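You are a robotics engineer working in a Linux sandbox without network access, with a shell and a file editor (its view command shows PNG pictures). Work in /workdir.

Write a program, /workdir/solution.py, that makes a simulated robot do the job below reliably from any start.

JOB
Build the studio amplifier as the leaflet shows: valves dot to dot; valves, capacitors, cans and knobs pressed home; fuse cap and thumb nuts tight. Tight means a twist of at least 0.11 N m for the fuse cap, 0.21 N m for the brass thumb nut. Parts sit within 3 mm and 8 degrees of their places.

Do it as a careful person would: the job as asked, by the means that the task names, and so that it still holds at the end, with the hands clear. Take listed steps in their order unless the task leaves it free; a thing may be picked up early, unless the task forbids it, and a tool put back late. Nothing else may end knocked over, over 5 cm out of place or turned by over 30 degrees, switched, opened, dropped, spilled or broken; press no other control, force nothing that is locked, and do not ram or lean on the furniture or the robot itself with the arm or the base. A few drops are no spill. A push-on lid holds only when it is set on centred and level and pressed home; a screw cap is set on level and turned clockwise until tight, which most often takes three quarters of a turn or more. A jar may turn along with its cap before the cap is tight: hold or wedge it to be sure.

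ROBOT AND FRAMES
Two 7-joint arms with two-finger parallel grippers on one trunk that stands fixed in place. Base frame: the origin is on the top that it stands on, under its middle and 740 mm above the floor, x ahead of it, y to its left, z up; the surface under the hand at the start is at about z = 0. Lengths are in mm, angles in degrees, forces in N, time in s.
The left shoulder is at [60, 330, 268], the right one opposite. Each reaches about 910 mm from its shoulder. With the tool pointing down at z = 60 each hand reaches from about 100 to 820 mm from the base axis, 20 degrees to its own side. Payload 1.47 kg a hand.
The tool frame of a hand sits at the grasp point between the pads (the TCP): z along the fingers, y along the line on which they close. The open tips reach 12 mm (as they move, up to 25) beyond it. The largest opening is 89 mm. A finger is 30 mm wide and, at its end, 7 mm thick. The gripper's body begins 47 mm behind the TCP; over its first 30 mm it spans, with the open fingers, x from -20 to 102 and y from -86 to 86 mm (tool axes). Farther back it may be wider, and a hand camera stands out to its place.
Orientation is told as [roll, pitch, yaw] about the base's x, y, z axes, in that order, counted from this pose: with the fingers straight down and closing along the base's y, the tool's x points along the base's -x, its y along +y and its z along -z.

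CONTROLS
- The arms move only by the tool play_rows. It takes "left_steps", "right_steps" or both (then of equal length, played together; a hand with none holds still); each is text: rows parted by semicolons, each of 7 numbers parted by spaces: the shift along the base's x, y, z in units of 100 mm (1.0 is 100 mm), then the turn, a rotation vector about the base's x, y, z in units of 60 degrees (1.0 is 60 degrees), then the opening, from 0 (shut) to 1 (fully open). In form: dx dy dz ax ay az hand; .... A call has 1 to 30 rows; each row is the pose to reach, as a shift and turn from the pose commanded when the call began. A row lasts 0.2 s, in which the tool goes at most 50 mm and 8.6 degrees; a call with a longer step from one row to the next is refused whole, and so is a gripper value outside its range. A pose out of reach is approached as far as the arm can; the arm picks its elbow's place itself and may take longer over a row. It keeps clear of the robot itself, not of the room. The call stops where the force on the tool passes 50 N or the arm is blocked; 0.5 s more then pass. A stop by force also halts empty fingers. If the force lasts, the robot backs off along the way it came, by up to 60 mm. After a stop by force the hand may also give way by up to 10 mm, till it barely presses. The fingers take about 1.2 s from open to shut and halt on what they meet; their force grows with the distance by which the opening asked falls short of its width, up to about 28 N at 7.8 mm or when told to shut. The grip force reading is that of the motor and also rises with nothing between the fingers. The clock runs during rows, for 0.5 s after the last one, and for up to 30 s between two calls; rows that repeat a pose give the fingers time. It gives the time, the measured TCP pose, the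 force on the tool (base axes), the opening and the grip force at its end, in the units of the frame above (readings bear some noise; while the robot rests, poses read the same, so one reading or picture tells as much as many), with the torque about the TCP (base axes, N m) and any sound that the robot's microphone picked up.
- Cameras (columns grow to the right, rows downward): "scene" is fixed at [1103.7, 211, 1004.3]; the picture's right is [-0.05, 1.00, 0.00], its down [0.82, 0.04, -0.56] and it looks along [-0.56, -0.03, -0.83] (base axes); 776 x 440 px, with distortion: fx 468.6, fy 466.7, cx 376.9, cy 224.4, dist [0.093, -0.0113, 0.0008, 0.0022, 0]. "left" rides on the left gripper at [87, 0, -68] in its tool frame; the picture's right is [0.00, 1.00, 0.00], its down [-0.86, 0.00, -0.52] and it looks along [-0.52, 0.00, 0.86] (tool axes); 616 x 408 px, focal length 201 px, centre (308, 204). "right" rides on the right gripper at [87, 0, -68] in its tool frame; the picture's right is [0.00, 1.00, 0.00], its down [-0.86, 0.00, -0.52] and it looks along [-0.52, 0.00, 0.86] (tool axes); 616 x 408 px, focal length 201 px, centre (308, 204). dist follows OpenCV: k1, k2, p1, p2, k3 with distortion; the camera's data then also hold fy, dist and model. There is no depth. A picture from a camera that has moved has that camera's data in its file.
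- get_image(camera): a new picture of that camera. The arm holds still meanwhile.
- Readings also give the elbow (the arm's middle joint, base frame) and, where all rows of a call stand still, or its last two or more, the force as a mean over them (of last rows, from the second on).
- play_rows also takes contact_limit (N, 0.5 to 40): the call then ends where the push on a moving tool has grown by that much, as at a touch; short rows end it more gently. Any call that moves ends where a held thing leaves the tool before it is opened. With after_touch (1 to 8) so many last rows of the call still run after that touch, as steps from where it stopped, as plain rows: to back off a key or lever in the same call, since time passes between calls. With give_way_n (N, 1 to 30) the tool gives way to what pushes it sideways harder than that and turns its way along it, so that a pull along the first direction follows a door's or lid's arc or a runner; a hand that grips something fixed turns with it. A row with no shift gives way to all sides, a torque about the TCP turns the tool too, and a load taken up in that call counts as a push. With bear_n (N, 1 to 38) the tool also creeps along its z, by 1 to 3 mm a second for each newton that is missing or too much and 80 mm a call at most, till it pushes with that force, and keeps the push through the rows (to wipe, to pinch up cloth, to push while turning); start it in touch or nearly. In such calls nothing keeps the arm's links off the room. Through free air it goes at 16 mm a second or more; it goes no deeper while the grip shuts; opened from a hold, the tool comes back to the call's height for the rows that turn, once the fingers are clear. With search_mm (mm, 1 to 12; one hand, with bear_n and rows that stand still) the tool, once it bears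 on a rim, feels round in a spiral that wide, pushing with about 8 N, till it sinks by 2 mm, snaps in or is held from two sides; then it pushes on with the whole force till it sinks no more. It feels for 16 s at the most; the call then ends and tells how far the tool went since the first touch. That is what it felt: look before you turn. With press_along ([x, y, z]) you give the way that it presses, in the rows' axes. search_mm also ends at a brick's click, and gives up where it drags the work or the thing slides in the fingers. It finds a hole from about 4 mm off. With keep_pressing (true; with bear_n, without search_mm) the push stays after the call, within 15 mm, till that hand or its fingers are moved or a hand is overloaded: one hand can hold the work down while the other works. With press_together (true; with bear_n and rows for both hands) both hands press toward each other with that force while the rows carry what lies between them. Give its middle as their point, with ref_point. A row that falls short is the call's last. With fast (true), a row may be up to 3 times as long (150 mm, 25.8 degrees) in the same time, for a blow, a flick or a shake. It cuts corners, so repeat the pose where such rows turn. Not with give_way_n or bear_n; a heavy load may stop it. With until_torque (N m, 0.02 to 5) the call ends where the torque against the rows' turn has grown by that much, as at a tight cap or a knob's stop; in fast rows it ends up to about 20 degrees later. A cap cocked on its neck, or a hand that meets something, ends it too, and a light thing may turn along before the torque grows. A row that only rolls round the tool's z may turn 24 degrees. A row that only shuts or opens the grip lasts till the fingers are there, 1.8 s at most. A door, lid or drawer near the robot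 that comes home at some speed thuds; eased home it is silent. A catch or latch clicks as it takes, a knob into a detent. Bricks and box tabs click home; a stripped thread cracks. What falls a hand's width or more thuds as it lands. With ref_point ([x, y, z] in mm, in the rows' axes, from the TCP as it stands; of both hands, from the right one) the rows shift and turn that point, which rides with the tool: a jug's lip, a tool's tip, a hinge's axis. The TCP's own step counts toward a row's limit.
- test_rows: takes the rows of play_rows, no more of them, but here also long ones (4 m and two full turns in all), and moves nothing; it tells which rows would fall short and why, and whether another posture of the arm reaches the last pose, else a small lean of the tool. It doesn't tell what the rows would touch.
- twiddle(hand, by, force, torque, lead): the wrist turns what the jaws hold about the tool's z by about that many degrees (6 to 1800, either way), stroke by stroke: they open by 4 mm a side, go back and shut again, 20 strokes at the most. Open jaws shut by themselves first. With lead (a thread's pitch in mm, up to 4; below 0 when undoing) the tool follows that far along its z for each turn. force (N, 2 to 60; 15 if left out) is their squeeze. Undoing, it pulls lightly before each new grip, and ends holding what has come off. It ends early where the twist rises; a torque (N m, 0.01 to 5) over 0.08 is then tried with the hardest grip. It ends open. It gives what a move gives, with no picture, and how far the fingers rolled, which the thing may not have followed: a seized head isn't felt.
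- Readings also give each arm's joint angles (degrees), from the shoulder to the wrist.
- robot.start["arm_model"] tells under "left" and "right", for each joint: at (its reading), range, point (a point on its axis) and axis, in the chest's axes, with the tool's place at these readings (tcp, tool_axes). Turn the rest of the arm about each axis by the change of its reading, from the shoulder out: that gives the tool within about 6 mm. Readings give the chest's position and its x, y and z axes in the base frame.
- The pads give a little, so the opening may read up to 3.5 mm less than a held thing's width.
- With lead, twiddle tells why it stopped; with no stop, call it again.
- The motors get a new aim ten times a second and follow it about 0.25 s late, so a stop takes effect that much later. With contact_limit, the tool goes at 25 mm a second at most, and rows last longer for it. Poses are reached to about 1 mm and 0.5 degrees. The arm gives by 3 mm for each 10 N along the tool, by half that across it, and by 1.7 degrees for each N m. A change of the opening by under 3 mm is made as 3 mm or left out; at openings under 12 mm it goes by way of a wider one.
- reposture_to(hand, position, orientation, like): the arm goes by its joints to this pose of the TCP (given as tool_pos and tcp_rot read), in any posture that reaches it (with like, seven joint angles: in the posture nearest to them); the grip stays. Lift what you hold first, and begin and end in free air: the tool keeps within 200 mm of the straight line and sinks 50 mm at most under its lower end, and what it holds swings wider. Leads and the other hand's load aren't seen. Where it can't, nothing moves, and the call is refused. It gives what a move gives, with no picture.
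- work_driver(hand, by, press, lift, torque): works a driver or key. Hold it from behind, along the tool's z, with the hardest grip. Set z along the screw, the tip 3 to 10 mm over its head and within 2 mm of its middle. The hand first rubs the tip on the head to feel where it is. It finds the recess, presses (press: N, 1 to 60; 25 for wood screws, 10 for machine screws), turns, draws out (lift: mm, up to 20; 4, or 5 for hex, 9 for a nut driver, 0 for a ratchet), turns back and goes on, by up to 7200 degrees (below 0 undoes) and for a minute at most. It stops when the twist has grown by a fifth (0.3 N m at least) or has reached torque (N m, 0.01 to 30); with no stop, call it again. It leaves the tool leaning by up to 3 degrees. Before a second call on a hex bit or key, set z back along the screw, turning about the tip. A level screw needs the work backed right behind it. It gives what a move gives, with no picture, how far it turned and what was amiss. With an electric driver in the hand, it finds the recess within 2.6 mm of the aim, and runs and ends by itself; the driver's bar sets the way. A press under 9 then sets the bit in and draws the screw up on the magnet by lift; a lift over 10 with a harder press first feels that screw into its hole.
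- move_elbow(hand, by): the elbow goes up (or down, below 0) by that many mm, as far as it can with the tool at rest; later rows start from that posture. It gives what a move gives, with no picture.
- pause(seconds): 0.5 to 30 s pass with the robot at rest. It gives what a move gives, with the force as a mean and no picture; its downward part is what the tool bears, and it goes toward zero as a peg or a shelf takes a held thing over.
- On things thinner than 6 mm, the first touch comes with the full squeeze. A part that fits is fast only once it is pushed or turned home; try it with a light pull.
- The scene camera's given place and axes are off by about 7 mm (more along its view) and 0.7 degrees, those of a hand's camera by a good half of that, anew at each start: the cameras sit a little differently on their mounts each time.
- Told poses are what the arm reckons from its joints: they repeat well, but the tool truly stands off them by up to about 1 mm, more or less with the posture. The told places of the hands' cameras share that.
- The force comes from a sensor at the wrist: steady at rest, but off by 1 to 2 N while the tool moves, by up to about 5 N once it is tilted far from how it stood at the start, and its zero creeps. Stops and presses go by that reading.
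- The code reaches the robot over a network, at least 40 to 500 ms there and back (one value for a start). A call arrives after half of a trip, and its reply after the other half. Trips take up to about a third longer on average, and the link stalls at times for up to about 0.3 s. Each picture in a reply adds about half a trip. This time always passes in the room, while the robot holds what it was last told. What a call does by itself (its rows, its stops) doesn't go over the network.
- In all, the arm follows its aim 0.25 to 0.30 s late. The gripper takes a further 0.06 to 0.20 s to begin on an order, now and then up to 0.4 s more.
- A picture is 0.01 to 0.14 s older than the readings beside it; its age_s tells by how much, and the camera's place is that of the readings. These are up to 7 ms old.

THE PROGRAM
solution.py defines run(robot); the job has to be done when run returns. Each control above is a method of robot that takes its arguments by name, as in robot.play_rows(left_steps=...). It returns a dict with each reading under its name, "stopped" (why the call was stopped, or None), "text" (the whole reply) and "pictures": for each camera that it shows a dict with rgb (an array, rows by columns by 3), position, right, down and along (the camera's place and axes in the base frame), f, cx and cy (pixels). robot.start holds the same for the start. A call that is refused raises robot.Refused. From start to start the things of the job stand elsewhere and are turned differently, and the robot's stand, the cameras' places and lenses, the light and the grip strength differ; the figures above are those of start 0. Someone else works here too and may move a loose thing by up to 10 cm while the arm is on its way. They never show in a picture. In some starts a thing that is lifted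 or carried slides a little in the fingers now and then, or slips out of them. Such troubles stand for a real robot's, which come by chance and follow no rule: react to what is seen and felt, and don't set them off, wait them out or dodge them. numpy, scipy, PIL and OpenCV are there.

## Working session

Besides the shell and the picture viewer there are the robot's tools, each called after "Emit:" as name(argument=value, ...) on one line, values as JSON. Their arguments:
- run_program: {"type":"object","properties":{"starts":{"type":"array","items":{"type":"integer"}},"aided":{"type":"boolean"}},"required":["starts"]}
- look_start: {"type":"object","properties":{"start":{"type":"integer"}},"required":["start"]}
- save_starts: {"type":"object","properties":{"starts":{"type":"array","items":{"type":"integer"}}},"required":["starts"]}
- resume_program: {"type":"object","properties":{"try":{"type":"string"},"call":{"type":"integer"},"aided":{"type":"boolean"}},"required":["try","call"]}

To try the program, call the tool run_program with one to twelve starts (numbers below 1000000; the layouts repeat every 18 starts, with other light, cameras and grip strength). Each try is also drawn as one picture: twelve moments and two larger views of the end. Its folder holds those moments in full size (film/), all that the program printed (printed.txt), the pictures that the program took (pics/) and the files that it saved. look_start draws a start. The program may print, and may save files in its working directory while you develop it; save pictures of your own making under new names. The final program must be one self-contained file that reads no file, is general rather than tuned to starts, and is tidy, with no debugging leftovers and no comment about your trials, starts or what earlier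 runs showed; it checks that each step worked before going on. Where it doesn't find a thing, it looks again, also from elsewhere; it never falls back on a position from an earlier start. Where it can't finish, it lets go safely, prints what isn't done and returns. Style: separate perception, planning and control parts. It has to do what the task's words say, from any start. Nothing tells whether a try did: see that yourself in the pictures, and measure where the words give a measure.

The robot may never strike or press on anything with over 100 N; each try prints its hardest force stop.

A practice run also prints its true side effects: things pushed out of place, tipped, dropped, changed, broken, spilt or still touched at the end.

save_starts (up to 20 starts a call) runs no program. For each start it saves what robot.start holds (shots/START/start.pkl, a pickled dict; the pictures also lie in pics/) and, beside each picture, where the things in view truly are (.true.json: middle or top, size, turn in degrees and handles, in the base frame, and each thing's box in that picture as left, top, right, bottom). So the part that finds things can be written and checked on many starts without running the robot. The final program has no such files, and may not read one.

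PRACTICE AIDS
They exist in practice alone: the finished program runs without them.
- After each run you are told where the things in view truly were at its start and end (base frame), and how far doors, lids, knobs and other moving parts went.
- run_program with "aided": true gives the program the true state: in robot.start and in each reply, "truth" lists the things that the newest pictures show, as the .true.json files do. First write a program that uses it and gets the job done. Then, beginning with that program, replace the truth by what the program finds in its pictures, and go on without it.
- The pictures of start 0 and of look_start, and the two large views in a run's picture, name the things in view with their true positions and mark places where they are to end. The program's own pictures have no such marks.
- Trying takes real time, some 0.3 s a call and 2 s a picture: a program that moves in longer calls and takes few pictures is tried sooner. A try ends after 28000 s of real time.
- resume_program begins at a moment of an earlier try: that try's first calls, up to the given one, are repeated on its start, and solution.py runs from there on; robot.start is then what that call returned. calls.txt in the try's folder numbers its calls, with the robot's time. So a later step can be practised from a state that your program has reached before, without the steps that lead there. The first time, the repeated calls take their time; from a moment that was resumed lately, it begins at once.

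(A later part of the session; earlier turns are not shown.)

```bash
cd /workdir; cat src/70_control.py; cat src/60_planning.py
```

```text
# ======================================================================================================================
# Control: the hands
# ======================================================================================================================

TRAVEL_HEIGHT, RESTING_HEIGHT = 230.0, 400.0
SIDE_GIVE = 0.2              # mm by which a hand is steered for each newton that pushes it sideways
SPLAY = 0.19                 # mm by which a hand moves away from its shoulder for each newton that it bears


class Setback(Exception):
    """A step did not go as planned; looking again and retrying may mend it."""


class Impasse(Setback):
    """A step did not go as planned, and retrying would only do harm."""


class Hand:
    """One arm with its gripper and camera. Rows are reckoned from the pose that was last measured."""

    def __init__(self, robot, side):
        self.robot, self.side = robot, side
        self.linkage = Linkage(robot.start["arm_model"][side], np.array(robot.start["chest position"]))
        self.mount = Mount()
        self.reading = robot.start
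        self.order = min(1.0, self.opening / FULL_OPENING)
        self.load = None         # the part in the fingers, in the tool's frame
        self.taken = None        # the load as it was taken, or as it came to rest after it slid
        self.snapped = False     # whether the load has been heard to snap home
        self.idle_twist = 0.0    # what the wrist reads while the load hangs free

    def value(self, name):
        return np.array(self.reading[f"{self.side}_{name}"], float)

    @property
    def pose(self):
        axes = Rotation.from_euler("xyz", self.value("tcp_rot"), degrees=True).as_matrix() @ FINGERS_DOWN
        return pose_of(self.value("tool_pos"), axes)

    @property
    def joints(self):
        return self.value("joint angles")

    @property
    def opening(self):
        return float(self.value("width"))

    @property
    def twist(self):
        """The torque on the tool about the vertical."""
        return self.value("wrist_torque")[2] - self.idle_twist

    @property
    def held(self):
        return replace(self.load, pose=self.pose @ self.load.pose)

    @property
    def foot_height(self):
        """The height of the load's foot, at its higher end if it is askew."""
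        pose = self.held.pose
        return pose[2, 3] + abs(pose[2, 0]) * self.load.kind.solids[0].half[0]

    @property
    def cargo(self):
        return self.load.solids if self.load else []

    @property
    def solids(self):
        """The room that the arm takes up."""
        points = self.linkage.forward(self.joints[None])[1][0]
        links = [Solid.rod(points[1], points[3], 60), Solid.rod(points[3], points[5], 55)]
        return links + [solid.placed(self.pose) for solid in HAND_SOLIDS + finger_solids(self.opening) + self.cargo]

    @property
    def resting(self):
        return self.off(rest_pose(self.side)) < 20

    def holds(self, load):
        return 0.6 * load.span < self.opening < load.span + 3.5

    def off(self, goal):
        return pose_gap(self.pose, goal)

    def call(self, control, **arguments):
        try:
            reply = getattr(self.robot, control)(**arguments)
        except self.robot.Refused as refusal:
            raise Setback(f"the robot refused a move: {refusal}") from None
        self.reading = {**self.reading, **reply}
        return reply

    def play(self, poses, opening=None, **options):
        """Plays the poses as rows, in as many calls as it takes; returns the last reply."""
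        if opening is not None:
            self.order = float(np.clip(opening / FULL_OPENING, 0, 1))
        origin, poses = self.pose, list(poses)
        while True:
            rows = []
            for pose in poses[:30]:
                twist = rotation_vector(pose[:3, :3] @ origin[:3, :3].T)
                if norm(twist) > 152:
                    break
                rows.append([*(pose[:3, 3] - origin[:3, 3]) / 100, *twist / 60, self.order])
            text = ";".join(" ".join(f"{number:.5f}" for number in row) for row in rows)
            reply = self.call("play_rows", **{f"{self.side}_steps": text}, **options)
            self.snapped |= "heard: snap" in reply["text"]
            if self.load and "left the tool" in reply["text"]:
                self.grip(0)
            if self.load and not self.holds(self.load):
                raise Setback(f"the {self.load.kind.name} slipped out of the fingers")
            origin, poses = poses[len(rows) - 1], poses[len(rows):]
            if reply["stopped"] or not poses:
                return reply

    def line(self, goal, stride=30):
        if self.play(glide(self.pose, goal, stride, 8))["stopped"]:
            raise Setback("the hand was stopped on its way")

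    def settle(self, goal, within=0.3):
        for _ in range(2):
            if self.off(goal) > within:
                self.line(goal)

    def touch(self, goal, force, stride=3):
        """Moves toward a pose till something pushes back with this force; tells whether something did."""
        return bool(self.play(glide(self.pose, goal, stride, 8), contact_limit=force)["stopped"])

    def tare(self):
        self.idle_twist = self.value("wrist_torque")[2]

    def search(self, force, reach):
        """Bears down and feels round for a way in; tells whether there was one."""
        return bool(self.play([self.pose] * 3, bear_n=force, press_along=[0, 0, -1], search_mm=reach)["stopped"])

    def nestle(self, force):
        """Bears down, giving way to whatever guides the load."""
        self.play([self.pose] * 8, bear_n=force, press_along=[0, 0, -1], give_way_n=2)

    def push(self, force, axes):
        """Bears straight down with this force, steering so that the arm's own give puts no side load on the work."""
        felt, outward = self.value("contact_force"), unit((self.pose[:3, 3] - SHOULDERS[self.side]) * (1, 1, 0))
        aside = SIDE_GIVE * felt * (1, 1, 0) - SPLAY * (force - felt[2]) * outward
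        self.play([pose_of(self.pose[:3, 3] + aside, axes)] * 4, bear_n=force, press_along=[0, 0, -1])

    def roll(self, centre, angle, step=20, **options):
        """Turns about the vertical through a point; tells whether something stopped it."""
        tool = self.pose
        if angle_between(tool[:3, 2], -Z) > 1.5 or norm((tool[:3, 3] - centre)[:2]) > 4:
            step = min(step, 8)
        angles = np.linspace(0, angle, int(np.ceil(abs(angle) / step)) + 1)[1:]
        return len(angles) > 0 and bool(self.play([swung(tool, turn(Z, a), centre) for a in angles], **options)["stopped"])

    def withdraw(self, distance=STANDOFF):
        self.line(backed(self.pose, distance), 20)

    def grip(self, opening):
        self.play([self.pose], opening)

    def take(self, load):
        """Shuts the fingers on a part, given in the tool's frame; tells whether they have it."""
        self.grip(0)
        if self.holds(load):
            self.load, self.taken, self.snapped = load, load.pose, False
        return self.load is not None

    def reorient(self, angle):
        """Takes note that the load is turned by this much about its axis from what was thought."""
        self.load.pose, self.taken, self.load.oriented = spun(self.load.pose, angle), spun(self.taken, angle), True

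    def release(self, slack=9):
        self.load = None
        self.grip(self.opening + slack)

    def sweep(self, legs, opening=None):
        """Runs quickly through the legs of a planned path, resting at its corners."""
        rows = [pose for leg in legs for pose in [*leg[1:-1:2], leg[-1], leg[-1]]]
        if rows and self.play(rows, opening, fast=True)["stopped"]:
            raise Setback("the hand was stopped on its way")

    def reposture(self, goal):
        """Goes to a pose in free air in the posture with the elbow up; tells whether the arm found a way."""
        orientation = Rotation.from_matrix(goal[:3, :3] @ FINGERS_DOWN).as_euler("xyz", degrees=True)
        try:
            self.call("reposture_to", hand=self.side, position=goal[:3, 3].tolist(), orientation=orientation.tolist(),
                      like=self.linkage.posture_for([goal])[0][0].tolist())
        except Setback:
            return False
        return True

    def path_to(self, goal, solids, opening=None, lowest=0.0):
        width = max(self.opening, opening or 0)
        return plan_path(self.linkage, self.joints, self.pose, goal, width, solids, self.cargo, lowest)

    def unwind(self, goal, solids):
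        """Goes up, and by its joints to a pose high over a goal."""
        outward = np.sign(SHOULDERS[self.side][1]) * Y
        start = shifted(self.pose, 40 * outward * (self.pose[:3, 3] @ outward < -100))
        top, high = (lifted(self.linkage, plumb(pose), RESTING_HEIGHT) for pose in (start, goal))
        legs = self.path_to(top, solids)
        if legs is None:
            self.touch(lifted(self.linkage, start, RESTING_HEIGHT), 8, stride=5)
        else:
            self.sweep(legs)
        if self.pose[2, 3] > RESTING_HEIGHT - 80 and not self.reposture(high) and self.reposture(rest_pose(self.side)):
            self.reposture(high)

    def travel(self, goal, solids, opening, lowest):
        """Goes round or over the solids to a pose in free air, changing the arm's posture on the way if need be."""
        for again in (False, True):
            legs = self.path_to(goal, solids, opening, lowest)
            if again or legs is None or abs(self.joints[2]) > 35 or self.joints[5] < 0:
                self.unwind(goal, solids)
                legs = self.path_to(goal, solids, opening, lowest)
            if legs is None:
                raise Setback("there is no clear way for the hand")
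            self.sweep(legs, opening)
            if self.off(goal) < 8 and (again or abs(self.joints[2]) < 65):
                return
        raise Setback("the arm falls short")

    def view(self, picture=None):
        picture = picture or self.call("get_image", camera=self.side)["pictures"][self.side]
        blind = [solid.placed(self.pose) for solid in finger_solids(self.opening) + HAND_SOLIDS[:2]]
        return View(picture, self.mount, blind)


class Arms:
    """The two hands, kept clear of the things on the bench and of each other."""

    def __init__(self, robot, bench):
        self.hands, self.bench = {side: Hand(robot, side) for side in SHOULDERS}, bench

    def other(self, hand):
        return next(other for other in self.hands.values() if other is not hand)

    def obstacles(self, hand):
        return self.bench.obstacles() + self.other(hand).solids

    def use(self, side):
        """A hand, once the other one is out of its way."""
        self.park(self.other(self.hands[side]))
        return self.hands[side]

    def park(self, hand):
        if not hand.resting:
            hand.travel(rest_pose(hand.side), self.obstacles(hand), None, RESTING_HEIGHT)

    def go(self, hand, goal, opening=None):
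        """Takes a hand to a pose: straight there if that is nearly above or below it, else high over the bench."""
        hop = pose_gap(shifted(hand.pose, (goal[2, 3] - hand.pose[2, 3]) * Z), goal) < 25
        hand.travel(goal, self.obstacles(hand), opening, RESTING_HEIGHT if hand.resting else 0 if hop else TRAVEL_HEIGHT)

    def look(self, hand, tools, floor=0.0):
        """A view from the first of these poses that the hand can get to above this floor, or None."""
        solids = [*self.obstacles(hand), Solid.box((-200, -900, -50), (1200, 900, floor))]
        opening = hand.opening if hand.load else FULL_OPENING
        tool = first_free(hand.linkage, tools, opening, solids, load=hand.cargo)
        if tool is None:
            return None
        try:
            self.go(hand, tool, None if hand.load else opening)
        except Setback:
            if hand.load:
                raise
            return None
        view = hand.view()
        view.blind += hand.held.solids if hand.load else []
        return view


# ======================================================================================================================
# Planning: reach and paths
# ======================================================================================================================

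class Linkage:
    """An arm's joints, worked out for many postures at once."""

    def __init__(self, model, chest):
        self.zero, self.range = np.array(model["at"]), np.array(model["range"])
        self.points, self.axes = np.array(model["point"]) + chest, unit(model["axis"])
        self.tool = pose_of(np.array(model["tcp"]) + chest, Rotation.from_matrix(np.array(model["tool_axes"]).T).as_matrix())
        self.roll = np.sign(self.axes[6] @ self.tool[:3, 2])

    def forward(self, joints):
        """Tool poses, and a point on each joint's axis with its direction."""
        chain, points, axes = np.tile(np.eye(4), (len(joints), 1, 1)), [], []
        for point, axis, angles in zip(self.points, self.axes, (joints - self.zero).T):
            points.append(chain[:, :3, :3] @ point + chain[:, :3, 3])
            axes.append(chain[:, :3, :3] @ axis)
            link = np.tile(np.eye(4), (len(joints), 1, 1))
            link[:, :3, :3] = Rotation.from_rotvec(np.radians(angles)[:, None] * axis).as_matrix()
            link[:, :3, 3] = point - link[:, :3, :3] @ point
            chain = chain @ link
        return chain @ self.tool, np.stack(points, axis=1), np.stack(axes, axis=1)

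    def solve(self, joints, goals, rounds, elbow_up=False):
        """Postures near the given ones that reach the goals, and by how much (mm) they miss."""
        limits = self.range + (4, -4)
        limits[3] = (36, 177)                           # keeps the elbow from folding or stretching all the way
        for done in range(rounds + 1):
            tools, points, axes = self.forward(joints)
            twist = Rotation.from_matrix(goals[:, :3, :3] @ tools[:, :3, :3].transpose(0, 2, 1)).as_rotvec()
            error = np.hstack([(goals[:, :3, 3] - tools[:, :3, 3]) / 300, twist])
            if done == rounds or (not elbow_up and np.abs(error).max() < 1e-3):
                break
            slope = np.concatenate([np.cross(axes, tools[:, None, :3, 3] - points) / 300, axes], axis=2)
            if elbow_up:
                slope[:, 2] = 0
            gram = slope.transpose(0, 2, 1) @ slope + 2e-3 * np.eye(6)
            step = (slope @ np.linalg.solve(gram, error[..., None]))[..., 0]
            joints = joints + np.degrees(step) / np.maximum(1, np.abs(step).max(axis=1) / 0.5)[:, None]
            if elbow_up:
                joints[:, 6] = wrap(joints[:, 6])
                limits[6] = (-180, 180)
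            joints = np.clip(joints, *limits.T)
        return joints, 300 * norm(error)

    def posture_for(self, goals):
        """The posture with the elbow up for each goal, and whether it reaches the goal with room to spare."""
        goals = np.asarray(goals)
        wrist = goals[:, :3, 3] - 200 * goals[:, :3, 2] - self.points[0]
        joints = np.tile([0.0, -10, 0, 80, 0, 80, 0], (len(goals), 1))
        joints[:, 0] = bearing(wrist.T) * np.sign(self.axes[0, 2])
        local = self.forward(joints)[0][:, :3, :3].transpose(0, 2, 1) @ goals[:, :3, :3]
        joints[:, 6] = self.roll * np.degrees(np.arctan2(local[:, 1, 0] - local[:, 0, 1], local[:, 0, 0] + local[:, 1, 1]))
        joints, miss = self.solve(joints, goals, 14, elbow_up=True)
        easy = (np.abs(joints[:, 6]) < 165) & (np.abs(joints[:, 4]) < 150) & (joints[:, 5] > 15)
        return joints, (miss < 1) & easy & (self.shoulder_gap(goals) > 0)

    @staticmethod
    def strain(joints):
        """From 0 to 1, how near the elbow comes to being folded or stretched, or the wrist to being straight."""
        return np.max([ramp(joints[:, 3], 166, 177), ramp(joints[:, 3], 46, 36), ramp(joints[:, 5], 30, 15)], axis=0)

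    def shoulder_gap(self, tools):
        """How far the hand's camera and the wrist stay from the shoulders' uprights, beyond what the robot insists on."""
        own, other = self.points[0, :2], self.points[0, :2] * (1, -1)
        camera, wrist = (tools[:, :2, :3] @ point + tools[:, :2, 3] for point in (CAMERA_IN_TOOL, -200 * Z))
        return np.min([norm(camera - own) - 165, norm(wrist - own) - 165, norm(camera - other) - 175, norm(wrist - other) - 192], axis=0)

    def forearm_clearance(self, joints, solids):
        points = self.forward(joints)[1]
        along = np.linspace(0, 1, 7)[:, None]
        forearm = points[:, None, 3] * (1 - along) + points[:, None, 5] * along
        return clearance([solid for solid in solids if solid not in COLUMNS], forearm, 80).min(axis=1) - 55


@lru_cache(maxsize=None)
def hand_skin(opening):
    """Points on the fingers and on the rest of the hand, in the tool's frame."""
    fingers = finger_solids(opening)
    return (np.concatenate([solid.skin(7) for solid in fingers[:6]]),
            np.concatenate([solid.skin(11 if solid.half[2] < 30 else 18) for solid in fingers[6:] + HAND_SOLIDS]))


def hand_clearance(tools, opening, solids, load=()):
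    """For each tool pose, the room round the hand and round what it holds (solids in the tool's frame)."""
    tools = np.asarray(tools)
    fingers, body = hand_skin(round(opening))
    points = np.concatenate([body, fingers, *(solid.skin(9) for solid in load)])
    room = clearance(solids, points @ tools[:, :3, :3].transpose(0, 2, 1) + tools[:, None, :3, 3], 30)
    room[:, :len(body)] -= 3
    return room.min(axis=1)


def glide(start, goal, stride, swing, long_way=False, round_about=None):
    """Evenly spaced poses from after the start to the goal, turning about the vertical by the short or the long way,
    along a straight line or an arc round a point."""
    yaw = wrap(heading_of(goal) - heading_of(start))
    if long_way:
        yaw -= np.copysign(360, yaw)
    rest = rotation_vector(start[:3, :3].T @ turn(Z, -yaw) @ goal[:3, :3])
    centre = np.zeros(3) if round_about is None else round_about
    near, far = start[:3, 3] - centre, goal[:3, 3] - centre
    arc = 0 if round_about is None else bearing(far) - bearing(near)
    far = turn(Z, -arc) @ far
    length = np.hypot(norm(far - near), np.radians(arc) * max(norm(near[:2]), norm(far[:2])))
    count = max(1, int(np.ceil(max(length / stride, np.hypot(yaw, norm(rest)) / swing))))
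    return [pose_of(centre + turn(Z, share * arc) @ (near + share * (far - near)),
                    turn(Z, share * yaw) @ start[:3, :3] @ Rotation.from_rotvec(share * rest, degrees=True).as_matrix())
            for share in np.arange(1, count + 1) / count]


def lifted(linkage, tool, height):
    """The pose raised to a height, and drawn toward the shoulder or pushed from it if it is out of reach there."""
    top = shifted(tool, max(0, height - tool[2, 3]) * Z)
    inward = unit((linkage.points[0] - top[:3, 3]) * (1, 1, 0))
    options = [shifted(top, distance * inward) for distance in (0, 20, -30, 45, -60, 80, -100, 120, 160, 210)]
    return options[int(np.argmax(linkage.posture_for(options)[1]))]


def plumb(tool):
    """The pose with the fingers straight down."""
    return pose_of(tool[:3, 3], least_turn(tool[:3, 2], -Z) @ tool[:3, :3])


def routes(linkage, start, goal, lowest):
    """The corners of ways from start to goal, the simplest first: straight, over the top, and over the top with the
    fingers down."""
    if lowest <= min(start[2, 3], goal[2, 3]):
        yield [goal]
    heights = max(start[2, 3], goal[2, 3], lowest) + np.array([0, 50, 110, 190])
    for height in heights:
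        yield [lifted(linkage, start, height), lifted(linkage, goal, height), goal]
    if max(pose_gap(pose, plumb(pose)) for pose in (start, goal)) > 5:
        for height, rise in product(heights, (0, 70)):
            tops = [lifted(linkage, plumb(pose), height) for pose in (start, goal)]
            yield [shifted(start, rise * Z), *tops, shifted(goal, rise * Z), goal]


def plan_path(linkage, joints, start, goal, opening, solids, load, lowest=0.0):
    """Legs of poses from start to goal that keep clear of the solids and that the arm can follow, or None."""
    needed = min(14, hand_clearance([start, goal], opening, solids, load).min() - 1.5)
    for corners in routes(linkage, start, goal, lowest):
        pairs = [(here, there) for here, there in zip([start] + corners, corners) if not np.allclose(here, there)]
        if not pairs:
            return []
        yaws = [abs(wrap(heading_of(there) - heading_of(here))) for here, there in pairs]
        for long_way in (False, True)[:1 + (max(yaws) > 1)]:
            legs = [glide(here, there, 22, 9, long_way and yaw == max(yaws), linkage.points[0])
                    for (here, there), yaw in zip(pairs, yaws)]
            poses = [pose for leg in legs for pose in leg]
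            postures = follow(linkage, joints, poses)
            gaps = linkage.shoulder_gap(np.array([start, *poses]))
            if postures is not None and gaps.min() > min(-8, gaps[0] - 2) and postures[-1, 5] * np.sign(joints[5]) > 0:
                if (linkage.forearm_clearance(postures, solids).min() > 0
                        and hand_clearance(poses, opening, solids, load).min() >= needed):
                    return legs
                break
    return None


def follow(linkage, joints, poses):
    """The postures that the arm takes along these poses, or None if it falls short."""
    postures = [np.array([joints], float)]
    for pose in poses:
        posture, miss = linkage.solve(postures[-1], pose[None], 4)
        if miss[0] > 8:
            return None
        postures.append(posture)
    return np.concatenate(postures[1:])


def camera_on(target, distance, heading, elevation, lean=None):
    """The tool pose whose camera looks at the target along this heading, down by this elevation."""
    sight = turn(Z, heading) @ turn(Y, elevation) @ X
    axes = tool_axes(heading, 90 - elevation - CAMERA_TILT if lean is None else lean)
    return pose_of(target - distance * sight - axes @ CAMERA_IN_TOOL, axes)


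def first_free(linkage, tools, opening, solids, room=15, load=()):
    """The first of these tool poses that the arm can take with this much room, or None."""
    if len(tools):
        joints, reachable = linkage.posture_for(tools)
        for tool in np.array(tools)[reachable & (linkage.forearm_clearance(joints, solids) > 12)]:
            if hand_clearance([tool], opening, solids, load)[0] >= room:
                return tool
    return None


def fanned(angle, step, count):
    """An angle, followed by its neighbours on either side."""
    return angle + step * np.array(sorted(range(-count, count + 1), key=abs))


def overviews(centre, heading, distance):
    """Poses from which a hand's camera sees the surroundings of a point, the best first."""
    return [camera_on(centre, distance, angle, elevation, lean)
            for elevation, lean in ((66, 0), (75, 0), (70, -10), (66, 14), (84, -10)) for angle in fanned(heading, 15, 2)]


def close_ups(point, heading, solids):
    """Poses from which a hand's camera sees a point from nearby and aslant, the best first."""
    options = [(abs(angle - heading) / 15 + abs(elevation - 47) / 8 + (distance - 165) / 25 + aside / 25,
                camera_on(point, distance, angle, elevation, 90 - elevation - aside))
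               for angle, elevation, distance, aside in product(fanned(heading, 18, 4), (37, 47, 57, 68), (165, 205, 250), (8, 30))]
    tools = np.array([tool for _, tool in sorted(options, key=lambda option: option[0])])
    eyes = tools[:, :3, :3] @ CAMERA_IN_TOOL + tools[:, :3, 3]
    return tools[free_range(solids, point, eyes) > norm(eyes - point)]
```

```bash
cd /workdir; grep -n -B14 -A3 "slipped" runs/015_start103/log.txt | cut -c1-200; cat src/65_grasps.py
```

```text
487-CONFIRM capacitor True 0.72 at[ 325.7 -129.2    7.  -142.4    0. ] mark -
488-  #393 t759 r play1  p[ 326.2 -128.9  152.9] h-2.6 l0.3 F[ 0.7  1.  -0.5] T[-0.16, 0.1, 0.03] w46.2
489-  #394 t763 r play14 conta=6 p[ 325.1 -130.2   83.7] h-2.1 l0.3 F[ 0.3  0.6 -0.4] T[-0.09, 0.03, 0.03] w46.2
490-  #395 t764 r play1  p[ 326.1 -128.9   83.6] h-2.6 l0.4 F[ 0.4  1.3 -0.7] T[-0.19, 0.05, 0.03] w46.2
491-  #396 t765 r play1  p[ 326.2 -128.8   83.8] h-2.6 l0.4 F[ 0.   1.1 -0.3] T[-0.14, 0.0, 0.03] w31.8
492-  #397 t767 r play6  p[ 325.8 -129.   169.1] h-2.6 l0.4 F[ 0.2  0.9 -1.3] T[-0.12, 0.01, 0.03] w31.8 foot92.7
493-  #398 t772 r play16 fast p[401.8 -90.8 449.9] h-145.0 l0.3 F[ 0.5  0.9 -0.6] T[-0.13, 0.05, 0.04] w31.8 foot373.4 q[34 -8  1 88  0 99  0]
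494-  #399 t775 r play13 fast p[470.1 -62.6 449.4] h-269.8 l55.0 F[1.6 2.1 0. ] T[-0.29, 0.13, 0.22] w31.8 foot411.2 q[ 28 -12 -15 111  53  73  91]
495-  #400 t779 l play15 fast p[470.   43.3 481.7] h-89.7 l77.6 F[ 0.7 -0.8  0.9] T[0.15, 0.02, -0.09] w88.4 q[-11 -13  16 118  83  82  76]
496-  pic p095_l_pins.pkl call401
497-  #402 t783 l play16 fast p[470.2 621.2 419.5] h-29.7 l0.4 F[ 0.4 -1.4  0.1] T[0.22, 0.06, 0.01] w88.4 q[-32   8  -4  75   1  96 114]
498-PINS mark -66.8 at[ 469.9    0.1  405.5 -131.1   55. ]
499-  #403 t786 r play13 fast p[427.6  26.7 449.8] h-202.9 l0.3 F[ 0.3  0.8 -0.3] T[-0.12, 0.03, 0.04] w0.0 foot373.3 q[ 37  14   9  63  -2 103  68] ['heard: thud', 'stopped in row 9: the held thing l
500-  #404 t786 r play1  p[427.5  26.7 449.7] h-202.9 l0.3 F[ 0.1  0.5 -0.2] T[-0.08, 0.0, 0.04] w0.0 foot373.2 ['heard: thud']
501:!! Setback: the capacitor slipped out of the fingers.
502-RECOVER
503-  #405 t787 r play1  p[427.6  27.  458.9] h-202.9 l0.3 F[ 0.2  1.1 -0.1] T[-0.17, 0.03, 0.03] w0.0
504-STOCK ([array([427.6,  26.8, 415.7]), array([ 325.7, -129.2,   49.5])],) ['capacitor']
# ======================================================================================================================
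# Planning: grasps and places
# ======================================================================================================================

SPINS = np.arange(0, 360, 10)
ANY_WAY, EITHER_WAY, ONE_WAY = tuple(SPINS), (0, 180), (0,)
STANDOFF, SHOVE_GAP = 85.0, 5.0
BENCH_MARGIN = 30.0          # how far outside the outline round the fixtures a part may be left


@dataclass
class Handling:
    """How a kind of part is held and put in. Clear, strands, seat and home are heights of its foot over the bench."""
    hold: float              # the height on the part at which the pads take it
    inset: float             # how far the fingertips reach past that point
    lean: int                # how far the tool may lean while it puts the part in
    turns: tuple             # the ways round in which it fits
    clear: float             # nothing of its socket is higher than this
    strands: float           # where it stops if it misses the socket
    seat: float              # how far the hand takes it down
    home: float              # where it ends
    snaps: bool = False      # whether it has to be pressed home
    torque: float = 0.0      # the twist (N m) to which it is screwed down
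    thread: int = 0          # about how far it turns on its way from seat to home
    totter: int = 0          # how far it may be tilted when it is let go and still come to stand


HANDLING = {KNOB: Handling(12, 8, 30, ONE_WAY, 66, 66, 53, 53, snaps=True, totter=20),
            FUSE: Handling(32, 7, 30, ANY_WAY, 77, 77, 57, 52),
            CAP: Handling(17, 9, 30, ANY_WAY, 90, 77, 73, 68, torque=0.2, thread=1080, totter=20),
            CAPACITOR: Handling(68, 16, 0, EITHER_WAY, 50, 50, 37, 37, snaps=True),
            DRIVER: Handling(57, 16, 0, ONE_WAY, 59, 50, 36, 36, snaps=True),
            CAN: Handling(56, 16, 20, EITHER_WAY, 116, 59, 50, 50, snaps=True),
            OUTPUT: Handling(79, 19, 0, ONE_WAY, 50, 50, 36, 36, snaps=True),
            RECTIFIER: Handling(75, 17, 0, ONE_WAY, 50, 50, 36, 36, snaps=True),
            GUARD: Handling(13, 7.5, 20, EITHER_WAY, 170, 164, 153, 150),
            NUT: Handling(11, 6, 20, ANY_WAY, 183, 183, 177.5, 171, torque=0.32, thread=2100, totter=10)}


@dataclass
class Place:
    """Where a part is to be put, in the frame of a fixture, with heights of its foot as in Handling."""
    fixture: Fixture
    at: tuple
    turns: tuple
    clear: float
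    strands: float
    seat: float
    axes: np.ndarray = field(default_factory=lambda: np.eye(3))

    def pose(self, height, angle=0):
        return self.fixture.pose @ pose_of((*self.at, height), turn(Z, angle) @ self.axes)

    def beside(self, shift):
        return replace(self, at=self.at + (shift @ self.fixture.pose[:3, :3])[:2])

    def tilted(self, axes, rise):
        return replace(self, axes=axes, clear=self.clear + rise, strands=self.strands + rise, seat=self.seat + rise)

    @property
    def flat(self):
        return self.seat == self.strands

    def takes(self, height):
        """Whether a part whose foot is at this height has found its way in."""
        return self.flat or height < max(self.seat + 2.5, (self.seat + self.strands) / 2)


def socket_for(kind, at, bench):
    handling = HANDLING[kind]
    return Place(bench.chassis, at, handling.turns, handling.clear, handling.strands, handling.seat)


@dataclass
class Grasp:
    side: str
    grip: np.ndarray         # the tool's pose in the part's frame
    opening: float
    place: Place
    cost: float


@dataclass
class Shove:
    side: str
    start: np.ndarray        # the poses of the shut fingers
    end: np.ndarray


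def grip_on(kind, spin, pitch=0, retreat=0.0):
    if kind is KNOB:
        spin = (spin // 45 + 0.5) * 45                               # the pads lie on two of its eight flats
    handling, axes = HANDLING[kind], tool_axes(spin, pitch)
    return pose_of(handling.hold * Z - (fingertip(kind.width) - handling.inset + retreat) * axes[:, 2], axes)


@lru_cache(maxsize=None)
def spare_grips(kind):
    """The grips that can lift a round part at all, with the fingers pointing toward its +x: their poses, the part's
    size between the pads, and how poor a hold each gives."""
    heights, step, found = np.arange(0.5, kind.height), np.clip(kind.radius // 4, 2, 5), []
    radii, skin = kind.radius_at(heights), np.concatenate([solid.skin(12) for solid in kind.solids])
    shifts = np.arange(0, kind.height / 2 + 16, step)
    shifts = np.r_[-shifts[:0:-1], shifts]
    for pitch, roll in [*product(range(0, 181, 10), (0, 180)), (90, 90), (90, -90)]:
        axes, endwise = tool_axes(0, pitch) @ turn(Z, roll), roll % 180 != 0
        for aside, ahead in product(shifts, shifts):
            deepest = kind.radius - 1.8 - aside * axes[0, 0] - 15 * abs(axes[0, 0])      # for a part that lies flat
            ahead += deepest / axes[0, 2] % step if axes[0, 2] > 0.7 else 2
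            tips = pose_of(kind.height / 2 * Z + axes @ (aside, 0, ahead), axes)
            x, _, z = unplace(tips, heights[:, None] * Z).T
            widest = np.max(radii, where=(abs(x) < 16) & (z < 1), initial=0)
            pinched = (abs(x) < 14) & (z < -1) & (z > -33) & (radii > max(widest - 1, 0))
            if pinched.sum() < (3 if kind.height < 40 else 8):
                continue
            span = kind.height if endwise else 2 * widest + 0.8
            grip = tips @ pose_of(-fingertip(span) * Z)
            if clearance(HAND_SOLIDS, unplace(grip, skin)).min() > 4:
                cost = (1.5 * max(0, 10 - pinched.sum()) + max(0, 8 + z[pinched].min()) + abs(x[pinched].mean()) / 3
                        + abs(heights[pinched].mean() - HANDLING[kind].hold) / 6 + endwise * kind.height / 8)
                found.append((grip, round(span), cost))
    return [np.array(column) for column in zip(*found)]


def backed(tools, distance):
    """Tool poses moved as nearly upward as they can go without the pads touching what lies between them."""
    tools = np.array(tools)
    closing = tools[..., :3, 1]
    tools[..., :3, 3] += distance * unit(Z - closing[..., 2:] * closing)
    return tools


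def tightness(linkage, tools, width, slack, solids):
    """How tight it is to come down to each tool pose and move the fingers there; infinite where it can't be done."""
    tips = np.concatenate([solid.skin(15) for solid in finger_solids(width + slack)[:2]])
    fine = clearance(solids, tips @ tools[:, :3, :3].transpose(0, 2, 1) + tools[:, None, :3, 3], 3).min(axis=1) >= 1.2
    strain = np.zeros(len(tools))
    if fine.any():
        joints, reached = linkage.posture_for(np.concatenate([tools[fine], backed(tools[fine], STANDOFF)]))
        strain[fine] = linkage.strain(joints).reshape(2, -1).max(axis=0)
        fine[fine] = reached.reshape(2, -1).all(axis=0) & (linkage.forearm_clearance(joints[:fine.sum()], solids) > 5)
    room = np.full(len(tools), 10.0)
    for opening, rise in [(width, 0), *product([width + slack], (0, 9, 35, 65))]:
        if fine.any():
            found = hand_clearance(backed(tools[fine], rise), opening, solids)
            room[fine] = np.minimum(room[fine], found if rise else 10)
            fine[fine] = found >= (2.5 if rise else 1.2)
    return np.where(fine, (10 - room) ** 2 / 6 + 8 * strain, np.inf)


def turning(starts, ends):
    """A small cost for each turn of the hand from one pose to another."""
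    return abs(wrap(bearing(ends[..., :3, 1].T) - bearing(starts[..., :3, 1].T))).T / 120


def slant_cost(up):
    """What speaks against a tool with the vertical along this direction of its frame: pads that are not level with
    each other, or fingers that lie too flat."""
    roll = abs(up[..., 1])
    return np.where((up[..., 2] < -0.3) & (roll < 0.52), 30 * roll, np.inf)


def picking_costs(part, linkage, solids, pitch, slack):
    """Grips from all sides of a part, as deep as the ground allows, and how hard it is to take it by each."""
    kind, slant = part.kind, np.radians(pitch)
    cost = slant_cost(np.array([part.pose[2] @ grip_on(kind, spin, pitch) for spin in SPINS]))
    if kind is GUARD:
        cost[SPINS % 180 != 0] = np.inf
    elif kind.marked_on("side"):
        cost += 6 * ramp(abs(wrap(SPINS - 90)), 20, 70) ** 2         # keeps the dot in the camera's sight
    usable = np.isfinite(cost)
    for retreat in np.arange(0, HANDLING[kind].inset + 7.5 * abs(np.sin(slant)) - 3.5 * abs(np.cos(slant)), 2.0):
        grips = np.array([grip_on(kind, spin, pitch, retreat) for spin in SPINS])
        total = cost + retreat / 8
        if usable.any():
            total[usable] += tightness(linkage, part.pose @ grips[usable], kind.width, slack, solids)
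        if np.isfinite(total).any() or not usable.any():
            break
    return grips, total


def plan_grasp(part, spot, lean, linkages, solids):
    """The easiest of the usual grasps by which a part can be taken and put in a place, or None.
    The linkages are given by side, the preferred arm first."""
    best = None
    choices = [(8 * rank + abs(pitch) / 3 + (14 - slack) / 2, side, pitch, slack)
               for (rank, side), pitch, slack in product(enumerate(linkages), range(-lean, lean + 1, 10), (14, 7))]
    for prior, side, pitch, slack in sorted(choices):
        if best and prior >= best.cost:
            break
        grips, cost = picking_costs(part, linkages[side], solids, pitch, slack)
        cost[part.tried(side, grips)] = np.inf
        if prior + cost.min() + 1 < (best.cost if best else np.inf):
            seats = spot.pose(spot.seat) @ grips
            ends = (np.arange(len(SPINS))[:, None] + np.array(spot.turns) // 10) % len(SPINS)
            seat_cost, needed = np.full(len(SPINS), np.inf), np.unique(ends[np.isfinite(cost)])
            seat_cost[needed] = tightness(linkages[side], seats[needed], part.kind.width, 9, solids)
            total = prior + cost + (seat_cost[ends] + turning((part.pose @ grips)[:, None], seats[ends])).min(axis=1)
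            if total.min() < (best.cost if best else np.inf):
                best = Grasp(side, grips[total.argmin()], part.kind.width + slack, spot, total.min())
    return best


def releases(kind, rest):
    """For each spare grip, how to let the part go on level ground so that it comes to rest tilted by this much
    (0 is upright, 90 lying): its tilt as it is let go, the height of its foot then, and what speaks against that."""
    grips, totter, options = spare_grips(kind)[0], HANDLING[kind].totter, []
    skin = np.concatenate([solid.skin(4) for solid in kind.solids])
    corners = np.concatenate([solid.skin(400) for solid in finger_solids(kind.width) + HAND_SOLIDS])
    margins = np.where(corners[:, 2] < -40, 5, 1.7)
    for tilt in rest + np.arange(0, totter * (rest < 180) + 1, 10):
        up = turn(Y, tilt)[2]
        rise, ups = -(skin @ up).min(), up @ grips[:, :3, :3]
        drop = np.maximum(0, (margins - ups @ corners.T).max(axis=1) - grips[:, :3, 3] @ up - rise)
        cost = (tilt - rest) / 5 + 2 * drop + slant_cost(ups) + (angle_between(ups, -Z) / 25) ** 2
        options.append([np.full(len(grips), tilt), rise + drop, np.where(drop <= 6 * (totter > 0), cost, np.inf)])
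    options = np.array(options)
    return options[options[:, 2].argmin(axis=0), :, np.arange(len(grips))].T


def easiest_place(linkage, grip, span, places, tilt, rise, solids):
    """How hard it is to let go of a part in the best of these places, tilted and raised as given, and that place."""
    spots = [spot.tilted(turn(Y, tilt), rise) for spot in places]
    ways = [(rank, spot.pose(spot.seat, angle) @ grip) for rank, spot in enumerate(spots) for angle in spot.turns[::3]]
    ranks, seats = (np.array(column) for column in zip(*ways))
    cost = tightness(linkage, seats, span, 9, solids) + np.minimum(ranks, 12) / 4
    return cost.min(), spots[ranks[cost.argmin()]]


def plan_regrasp(part, rest, places, linkages, solids):
    """An easy grasp of any sort by which a round part can be brought to rest in one of the places, or None."""
    grips, spans, holds = spare_grips(part.kind)
    tilts, rises, letting_go = releases(part.kind, rest)
    spins = np.array([pose_of(axes=turn(Z, spin)) for spin in SPINS])
    ups = np.einsum("si,nij->snj", (part.pose @ spins)[:, 2, :3], grips[:, :3, :3])
    priors = holds + letting_go + slant_cost(ups) + (angle_between(ups, -Z) / 25) ** 2
    order = np.argsort(priors, axis=None)[:np.isfinite(priors).sum()]

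    @lru_cache(maxsize=None)
    def best_place(side, index):
        return easiest_place(linkages[side], grips[index], spans[index], places, tilts[index], rises[index], solids)

    best = None
    for chunk in np.array_split(order, len(order) // 400 + 1):
        if not places or not len(chunk) or best and priors.flat[chunk[0]] + 6 > best.cost:
            break
        spin, index = np.unravel_index(chunk, priors.shape)
        turned = spins[spin] @ grips[index]
        for (rank, side), slack, span in product(enumerate(linkages), (14, 7), np.unique(spans[index])):
            group = np.flatnonzero((spans[index] == span) & ~part.tried(side, turned))
            cost = priors.flat[chunk[group]] + 8 * rank + (14 - slack) / 2
            if not len(group) or span + slack > FULL_OPENING or best and cost[0] + 6 > best.cost:
                continue
            cost += tightness(linkages[side], part.pose @ turned[group], span, slack, solids)
            for total, i in sorted(zip(cost, group))[:3]:
                if total < (best.cost - 2 if best else np.inf):
                    seat_cost, spot = best_place(side, index[i])
                    if total + seat_cost < (best.cost if best else np.inf):
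                        spot = spot.tilted(spot.axes @ spins[spin[i], :3, :3].T, 0)
                        best = Grasp(side, turned[i], span + slack, spot, total + seat_cost)
    return best


def room_beside(kind, pose, solids):
    """How much room there would be beside a part that rests at this pose."""
    points = np.concatenate([solid.placed(pose).skin(14) for solid in kind.solids])
    return clearance([solid for solid in solids if solid.top > points[:, 2].min() + 3], points, 80).min()


def standing_places(part, bench):
    """Free places where a part can be stood upright, first those on its own tray: holes for a capacitor's two pins,
    else flat spots."""
    kind, home, solids, chosen = part.kind, bench.tray_of(part.kind), bench.solids(without=part), []
    for tray in sorted(bench.trays.values(), key=lambda tray: tray is not home):
        flats = [at for at in product([0] if kind is GUARD else range(-72, 73, 36), range(-108, 109, 36))
                 if all(norm(np.subtract(at, hole)) > 24 for hole in tray.holes)]
        spots, seat = (tray.holes, TRAY_TOP - kind.sunk) if kind is CAPACITOR else (flats, TRAY_TOP)
        places = [Place(tray, at, EITHER_WAY if kind is GUARD else ANY_WAY, TRAY_TOP, TRAY_TOP, seat) for at in spots]
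        feet = np.reshape([spot.pose(0)[:3, 3] for spot in places], (-1, 3))
        crowding = np.array([max(0, 60 - room_beside(kind, spot.pose(TRAY_TOP), solids)) for spot in places])
        costs = 4 * crowding + abs(norm((feet - SHOULDERS[nearest_side(tray.pose[:3, 3])])[:, :2]) - 450)
        chosen += [places[i] for i in np.argsort(costs) if crowding[i] < 46][:7 if tray is home else 3]
    return chosen


@lru_cache(maxsize=None)
def standing_grip(kind):
    """The best grip for standing up a part that lies in the open along +x, with the tilt and rise at which it is let go."""
    grips, spans, holds = spare_grips(kind)
    tilts, rises, letting_go = releases(kind, 0)
    tools = pose_of(kind.radius * Z, turn(Y, 90)) @ grips
    costs = holds + letting_go + slant_cost(tools[:, 2, :3])
    best = next(i for i in np.argsort(costs) if hand_clearance(tools[[i]], spans[i], [BENCH])[0] > 2)
    return grips[best], tilts[best], rises[best]


def lying_places(part, bench, linkages, stands):
    """Clear places on or between the fixtures where a part can be laid down so that one of the arms can stand it up."""
    kind, tray, solids = part.kind, bench.trays[VALVE_TRAY], bench.obstacles(without=part)
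    feet, yaws = np.hsplit(np.array(list(product(range(-90, 800, 20), range(-240, 240, 20), [0], range(0, 360, 45)))), [3])
    axes = place(tray.pose, feet[:, None] + np.linspace(0, kind.height, 5)[:, None] * spokes(yaws))
    edges = (axes[:, :, None] + 22 * spokes(np.arange(0, 360, 45))).reshape(len(feet), -1, 3)
    levels = bench.ground(edges)
    usable = (np.ptp(levels, axis=1) == 0) & (levels[:, 0] < PLATE) & (bench.outside(axes).max(axis=1) < BENCH_MARGIN)
    usable[usable] = clearance(solids, edges[usable] + (levels[usable, :, None] + kind.radius + 5) * Z).min(axis=1) > kind.radius
    spots = [Place(tray, tuple(feet[i, :2]), tuple(yaws[i]), *[levels[i, 0]] * 3)
             for i in sorted(np.flatnonzero(usable), key=lambda i: norm(axes[i, 2] - part.middle) + 3 * max(0, bench.outside(axes[i, 2])))]
    grip, tilt, rise = standing_grip(kind)
    tools = np.array([spot.tilted(turn(Y, 90), 0).pose(spot.seat + kind.radius, *spot.turns) @ grip for spot in spots])
    costs = np.full(len(spots), np.inf)
    for linkage in linkages.values():
        if spots and stands and easiest_place(linkage, grip, kind.width, stands, tilt, rise, solids)[0] < np.inf:
            costs = np.minimum(costs, tightness(linkage, tools, kind.width, 14, solids))
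    chosen = []
    for spot, cost in zip(spots, costs):
        if cost < 14 and all(spot.turns != other.turns or norm(np.subtract(spot.at, other.at)) > 50 for other in chosen):
            chosen.append(spot)
    return chosen[:40]


def plan_move(part, socket, bench, linkages):
    """The grasp that takes a part to its socket, or else to a place from which that is easier; None if there is none."""
    solids = bench.obstacles(without=part)
    grasp = part.upright and plan_grasp(part, socket, HANDLING[part.kind].lean, linkages, solids)
    if grasp:
        return grasp
    stands = standing_places(part, bench)
    if part.kind is GUARD:
        return next(filter(None, (plan_grasp(part, spot, 30, linkages, solids) for spot in stands)), None)
    elsewhere = [spot for spot in stands if norm((spot.pose(0)[:3, 3] - part.middle)[:2]) > 20]
    return (plan_regrasp(part, 0, elsewhere if part.upright else stands, linkages, solids)
            or plan_regrasp(part, 90, lying_places(part, bench, linkages, stands), linkages, solids)
            or part.axis[2] < -0.7 and plan_regrasp(part, 180, elsewhere, linkages, solids) or None)


def shifts_to_room(part, bench, solids):
    """Level shifts, as direction and distance, by which a part can slide to where a hand has more room; the best first."""
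    skin = np.concatenate([solid.skin(8) for solid in part.solids])
    walls = [solid for solid in solids if solid.top > skin[:, 2].min() + 3]
    angles, distances = np.arange(0, 360, 15), np.arange(0, 241, 8)
    ways = spokes(angles + bearing(part.axis))
    shifts = ways[:, None] * distances[:, None]
    middles, touching = part.middle + shifts, min(clearance(walls, skin).min(), 0)
    free = ((clearance(walls, shifts[:, :, None] + skin, 1).min(axis=2) > touching - 1.5)
            & (bench.outside(middles) < max(BENCH_MARGIN, bench.outside(part.middle)))
            & ((bench.ground(middles + 12 * ways[:, None]) == PLATE) == (bench.ground(part.middle) == PLATE)))
    heights, needs = np.array([(0, part.kind.radius + 18), (30, 45), (75, 60), (115, 70)]).T
    room = np.minimum((clearance(walls, middles[:, :, None] + heights[:, None] * Z, 80) - needs).min(axis=2), 0)
    aslant = 6 * np.sin(np.radians(2 * angles[:, None])) ** 2 * (abs(part.axis[2]) < 0.7)
    gain = np.where(np.logical_and.accumulate(free, axis=1), room - room[0, 0] - distances / 25 - aslant, 0)
    return [(ways[i], distances[gain[i].argmax()]) for i in np.argsort(-gain.max(axis=1)) if gain[i].max() > 2]


def plan_shove(part, bench, linkages):
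    """How shut fingers can push a part that no grasp reaches to where there is more room, or None."""
    solids, fingers = bench.obstacles(without=part), np.concatenate([solid.skin(7) for solid in finger_solids(0)[:4]])
    leans = [(0, 0), *product((20, 40), range(0, 360, 45))]
    for way, distance in shifts_to_room(part, bench, solids):
        starts, priors = [], []
        for heading, (lean, toward), aside, rise in product(range(0, 360, 90), leans, (0, -0.5, 0.5), (-0.4, 0.3)):
            axes = turn(spokes(toward), lean) @ tool_axes(bearing(way) + heading)
            tips = part.middle + aside * part.kind.radius * np.cross(Z, way) - fingertip(0) * axes[:, 2]
            tips[2] = part.middle[2] + rise * part.kind.radius - (fingers @ axes[2]).min()
            gaps = clearance(part.solids, tips + fingers @ axes.T - np.arange(0, 120, 2)[:, None, None] * way).min(axis=1)
            starts.append(pose_of(tips - 2 * np.argmax(gaps > SHOVE_GAP - 1) * way, axes))
            priors.append(lean / 10 + 6 * abs(aside) + 3 * rise + 2 * (heading % 180 == 0))
        for side, linkage in linkages.items():
            cost = priors + tightness(linkage, np.array(starts), 0, 0, [*solids, *part.solids])
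            for i in np.argsort(cost)[:min(40, np.isfinite(cost).sum())]:
                end = shifted(starts[i], (distance + SHOVE_GAP) * way)
                if np.isfinite(tightness(linkage, np.array(glide(starts[i], end, 12, 8)), 0, 0, solids)).all():
                    return Shove(side, starts[i], end)
    return None


def plan_turn(linkage, tool, load, spot, solids):
    """Which way round to put a held part in a place, or None if no way leaves room for the hand."""
    seats = np.array([spot.pose(spot.seat + (5 if spot.flat else 2), angle) @ inverse(load.pose) for angle in spot.turns])
    cost = tightness(linkage, seats, load.span, 7, solids) + turning(tool, seats)
    return spot.turns[int(cost.argmin())] if np.isfinite(cost.min()) else None


def turning_room(linkage, joints, tool, centre, way, opening, solids):
    """How far a hand can turn about the vertical through a point: anticlockwise for way 1, clockwise for -1."""
    angles = way * np.arange(10, 301, 10)
    tools = np.array([swung(tool, turn(Z, angle), centre) for angle in angles])
    rolled = -linkage.roll * way * joints[6] + abs(angles)
    free = linkage.posture_for(tools)[1] & (rolled < 155) & (hand_clearance(backed(tools, 4), opening, solids) > 4)
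    return 10 * int(np.argmin(np.append(free, False)))


def nearest_side(point):
    return min(SHOULDERS, key=lambda side: norm(SHOULDERS[side] - point))


def rest_pose(side):
    outward = np.sign(SHOULDERS[side][1])
    return pose_of((470, outward * 620, 420), tool_axes(-outward * 30))


def showing_poses(side, roll):
    """Poses high over the bench in which a hand points what it holds toward the other arm's side."""
    toward = -90 * np.sign(SHOULDERS[side][1])
    return [spun(pose_of((x, -toward * 0.7, 450), tool_axes(toward * share, 55)), roll)
            for x, share in product((470, 540, 400), (1, 0.8))]


def facing_poses(part):
    """Poses from which a hand's camera sees the foot and the upper side of a part that the other hand shows."""
    return [camera_on(place(part.pose, 8 * Z), distance, angle, elevation, 90 - elevation - 12)
            for distance, elevation, angle in product((135, 160), (0, 10), fanned(bearing(part.axis), 12, 1))]
```

```bash
cd /workdir; grep -h "!!" runs/015_*/log.txt | sort | uniq -c | sort -rn; grep -n -B12 -A14 "blocked" runs/015_start112/log.txt | cut -c1-260 | head -70
```

```text
     10 !! The amplifier is built.
      6 !! Setback: the capacitor slipped out of the fingers.
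      3 !! Setback: the fingers missed the knob.
      1 !! Setback: there is no clear way for the hand.
      1 !! Setback: the valve guard is nowhere to be found.
      1 !! Setback: the hand was stopped on its way.
      1 !! Setback: the hand met something on its way to the knob.
      1 !! Setback: the fingers missed the capacitor.
      1 !! Setback: the capacitor is nowhere to be found.
      1 !! Setback: no valve guard can be got at.
      1 !! Not done: valve guard, thumb nut, thumb nut.
      1 !! Not done: capacitor, driver valve, driver valve, shield can, shield can, rectifier valve, output valve, output valve, valve guard, thumb nut, thumb nut.
295-  #227 t463 l play7 bear_=4,until=0.2 p[547.8 188.3 101.9] h-192.4 l0.3 F[-0.7 -0.5  3.7] T[0.04, 0.04, 0.03] w24.9 foot69.1
296-  #228 t465 l play7 bear_=4,until=0.2 p[546.2 187.8 101.1] h40.9 l0.1 F[-0.3 -1.7  0.5] T[0.09, 0.0, -0.03] w24.9 foot68.2 ['stopped in row 7: the torque grew by the amount asked']
297-  #229 t466 l play1  p[546.1 187.8 101. ] h41.2 l0.0 F[-0.3 -0.1  0. ] T[0.02, -0.02, 0.0] w34.0
298-  #230 t467 l play1  p[546.8 189.  104.1] h41.2 l0.1 F[-0.3  0.  -0.1] T[0.01, -0.02, 0.0] w34.0
299-  #231 t469 l play3  p[547.1 189.9 104. ] h-258.6 l0.4 F[-0.2 -0.2  0.3] T[0.04, -0.01, 0.01] w34.0
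300-  #232 t470 l play1  p[546.2 189.  100.5] h-258.8 l0.1 F[-0.4 -0.1  0. ] T[0.02, -0.03, 0.01] w34.0
301-  #233 t471 l play1  p[546.9 189.3 101.8] h-258.9 l0.1 F[-0.9  0.2  2.8] T[0.02, -0.04, 0.01] w25.6
302-  #234 t472 l play9 bear_=4,until=0.2 p[546.9 189.  101.7] h-260.9 l0.1 F[ 0.3 -0.1  0.5] T[0.03, -0.09, -0.17] w25.6 foot68.8 ['stopped in row 2: the torque grew by the amount asked']
303-  #235 t473 l play1  p[546.8 189.  101.6] h-260.3 l0.0 F[-0.5 -0.1  0.1] T[0.03, -0.04, 0.01] w34.4
304-  #236 t475 l play5  p[546.8 189.7 186.6] h-260.3 l0.0 F[-0.3  0.1 -0.3] T[0.01, -0.03, 0.0] w34.4
305-STEP capacitor (-22, 68) cpu66
306-GRASP capacitor left from tilt0 [ 165.7 -158.8   49.5] spin-240 pitch0 cost8.0 open47 socket
307:  #237 t479 l play19 fast p[ 178.  -156.5  229.8] h-196.8 l0.4 F[-0.7  0.   0.2] T[0.01, -0.07, 0.01] w47.7 q[ 37   8  41 110  -6  65  64] ['stopped in row 16: the arm was blocked (arm near the other arm)']
308-!! Setback: the hand was stopped on its way.
309-RECOVER
310-STOCK () []
311-STEP capacitor (-22, 68) cpu66
312-GRASP capacitor left from tilt0 [ 165.7 -158.8   49.5] spin-200 pitch0 cost8.0 open47 socket
313-  #238 t481 l play5 fast p[ 178.7 -116.7  399.8] h-196.8 l0.0 F[-0.4  0.   0. ] T[0.01, -0.03, 0.01] w47.7 q[35 -2 40 90  1 91 57]
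314-  #239 t483 l repo1  p[ 165.3 -158.9  400.6] h-154.9 l0.1 F[-0.5 -0.1  0.2] T[0.02, -0.04, 0.01] w47.7 q[ 75   7   3  80   0  93 103]
315-  #240 t486 l play9 fast p[ 166.2 -158.5  167.5] h-155.1 l0.1 F[-0.2 -0.2  0.1] T[0.03, -0.01, 0.01] w47.7 q[ 73   9   5 116  -1  55 103]
316-  pic p060_l_overcapacitor.pkl call241
317-CONFIRM capacitor True 0.70 at[ 165.8 -158.7    7.    45.     0. ] mark -
318-  #242 t487 l play1  p[ 166.  -159.4  154.1] h-155.1 l0.1 F[-0.6 -0.1 -0.2] T[0.01, -0.06, 0.01] w47.7
319-  #243 t491 l play15 conta=6 p[ 165.4 -158.4   83.4] h-155.1 l0.1 F[-0.5 -0.1  0.1] T[0.02, -0.05, 0.01] w47.7
320-  #244 t492 l play1  p[ 165.4 -158.4   83.6] h-155.1 l0.1 F[-0.4 -0.1  0.3] T[0.01, -0.05, 0.02] w31.5
321-  #245 t494 l play6  p[ 166.1 -157.8  168.5] h-155.1 l0.0 F[-0.3  0.2 -0.8] T[-0.02, -0.02, 0.01] w31.5 foot92.0
```

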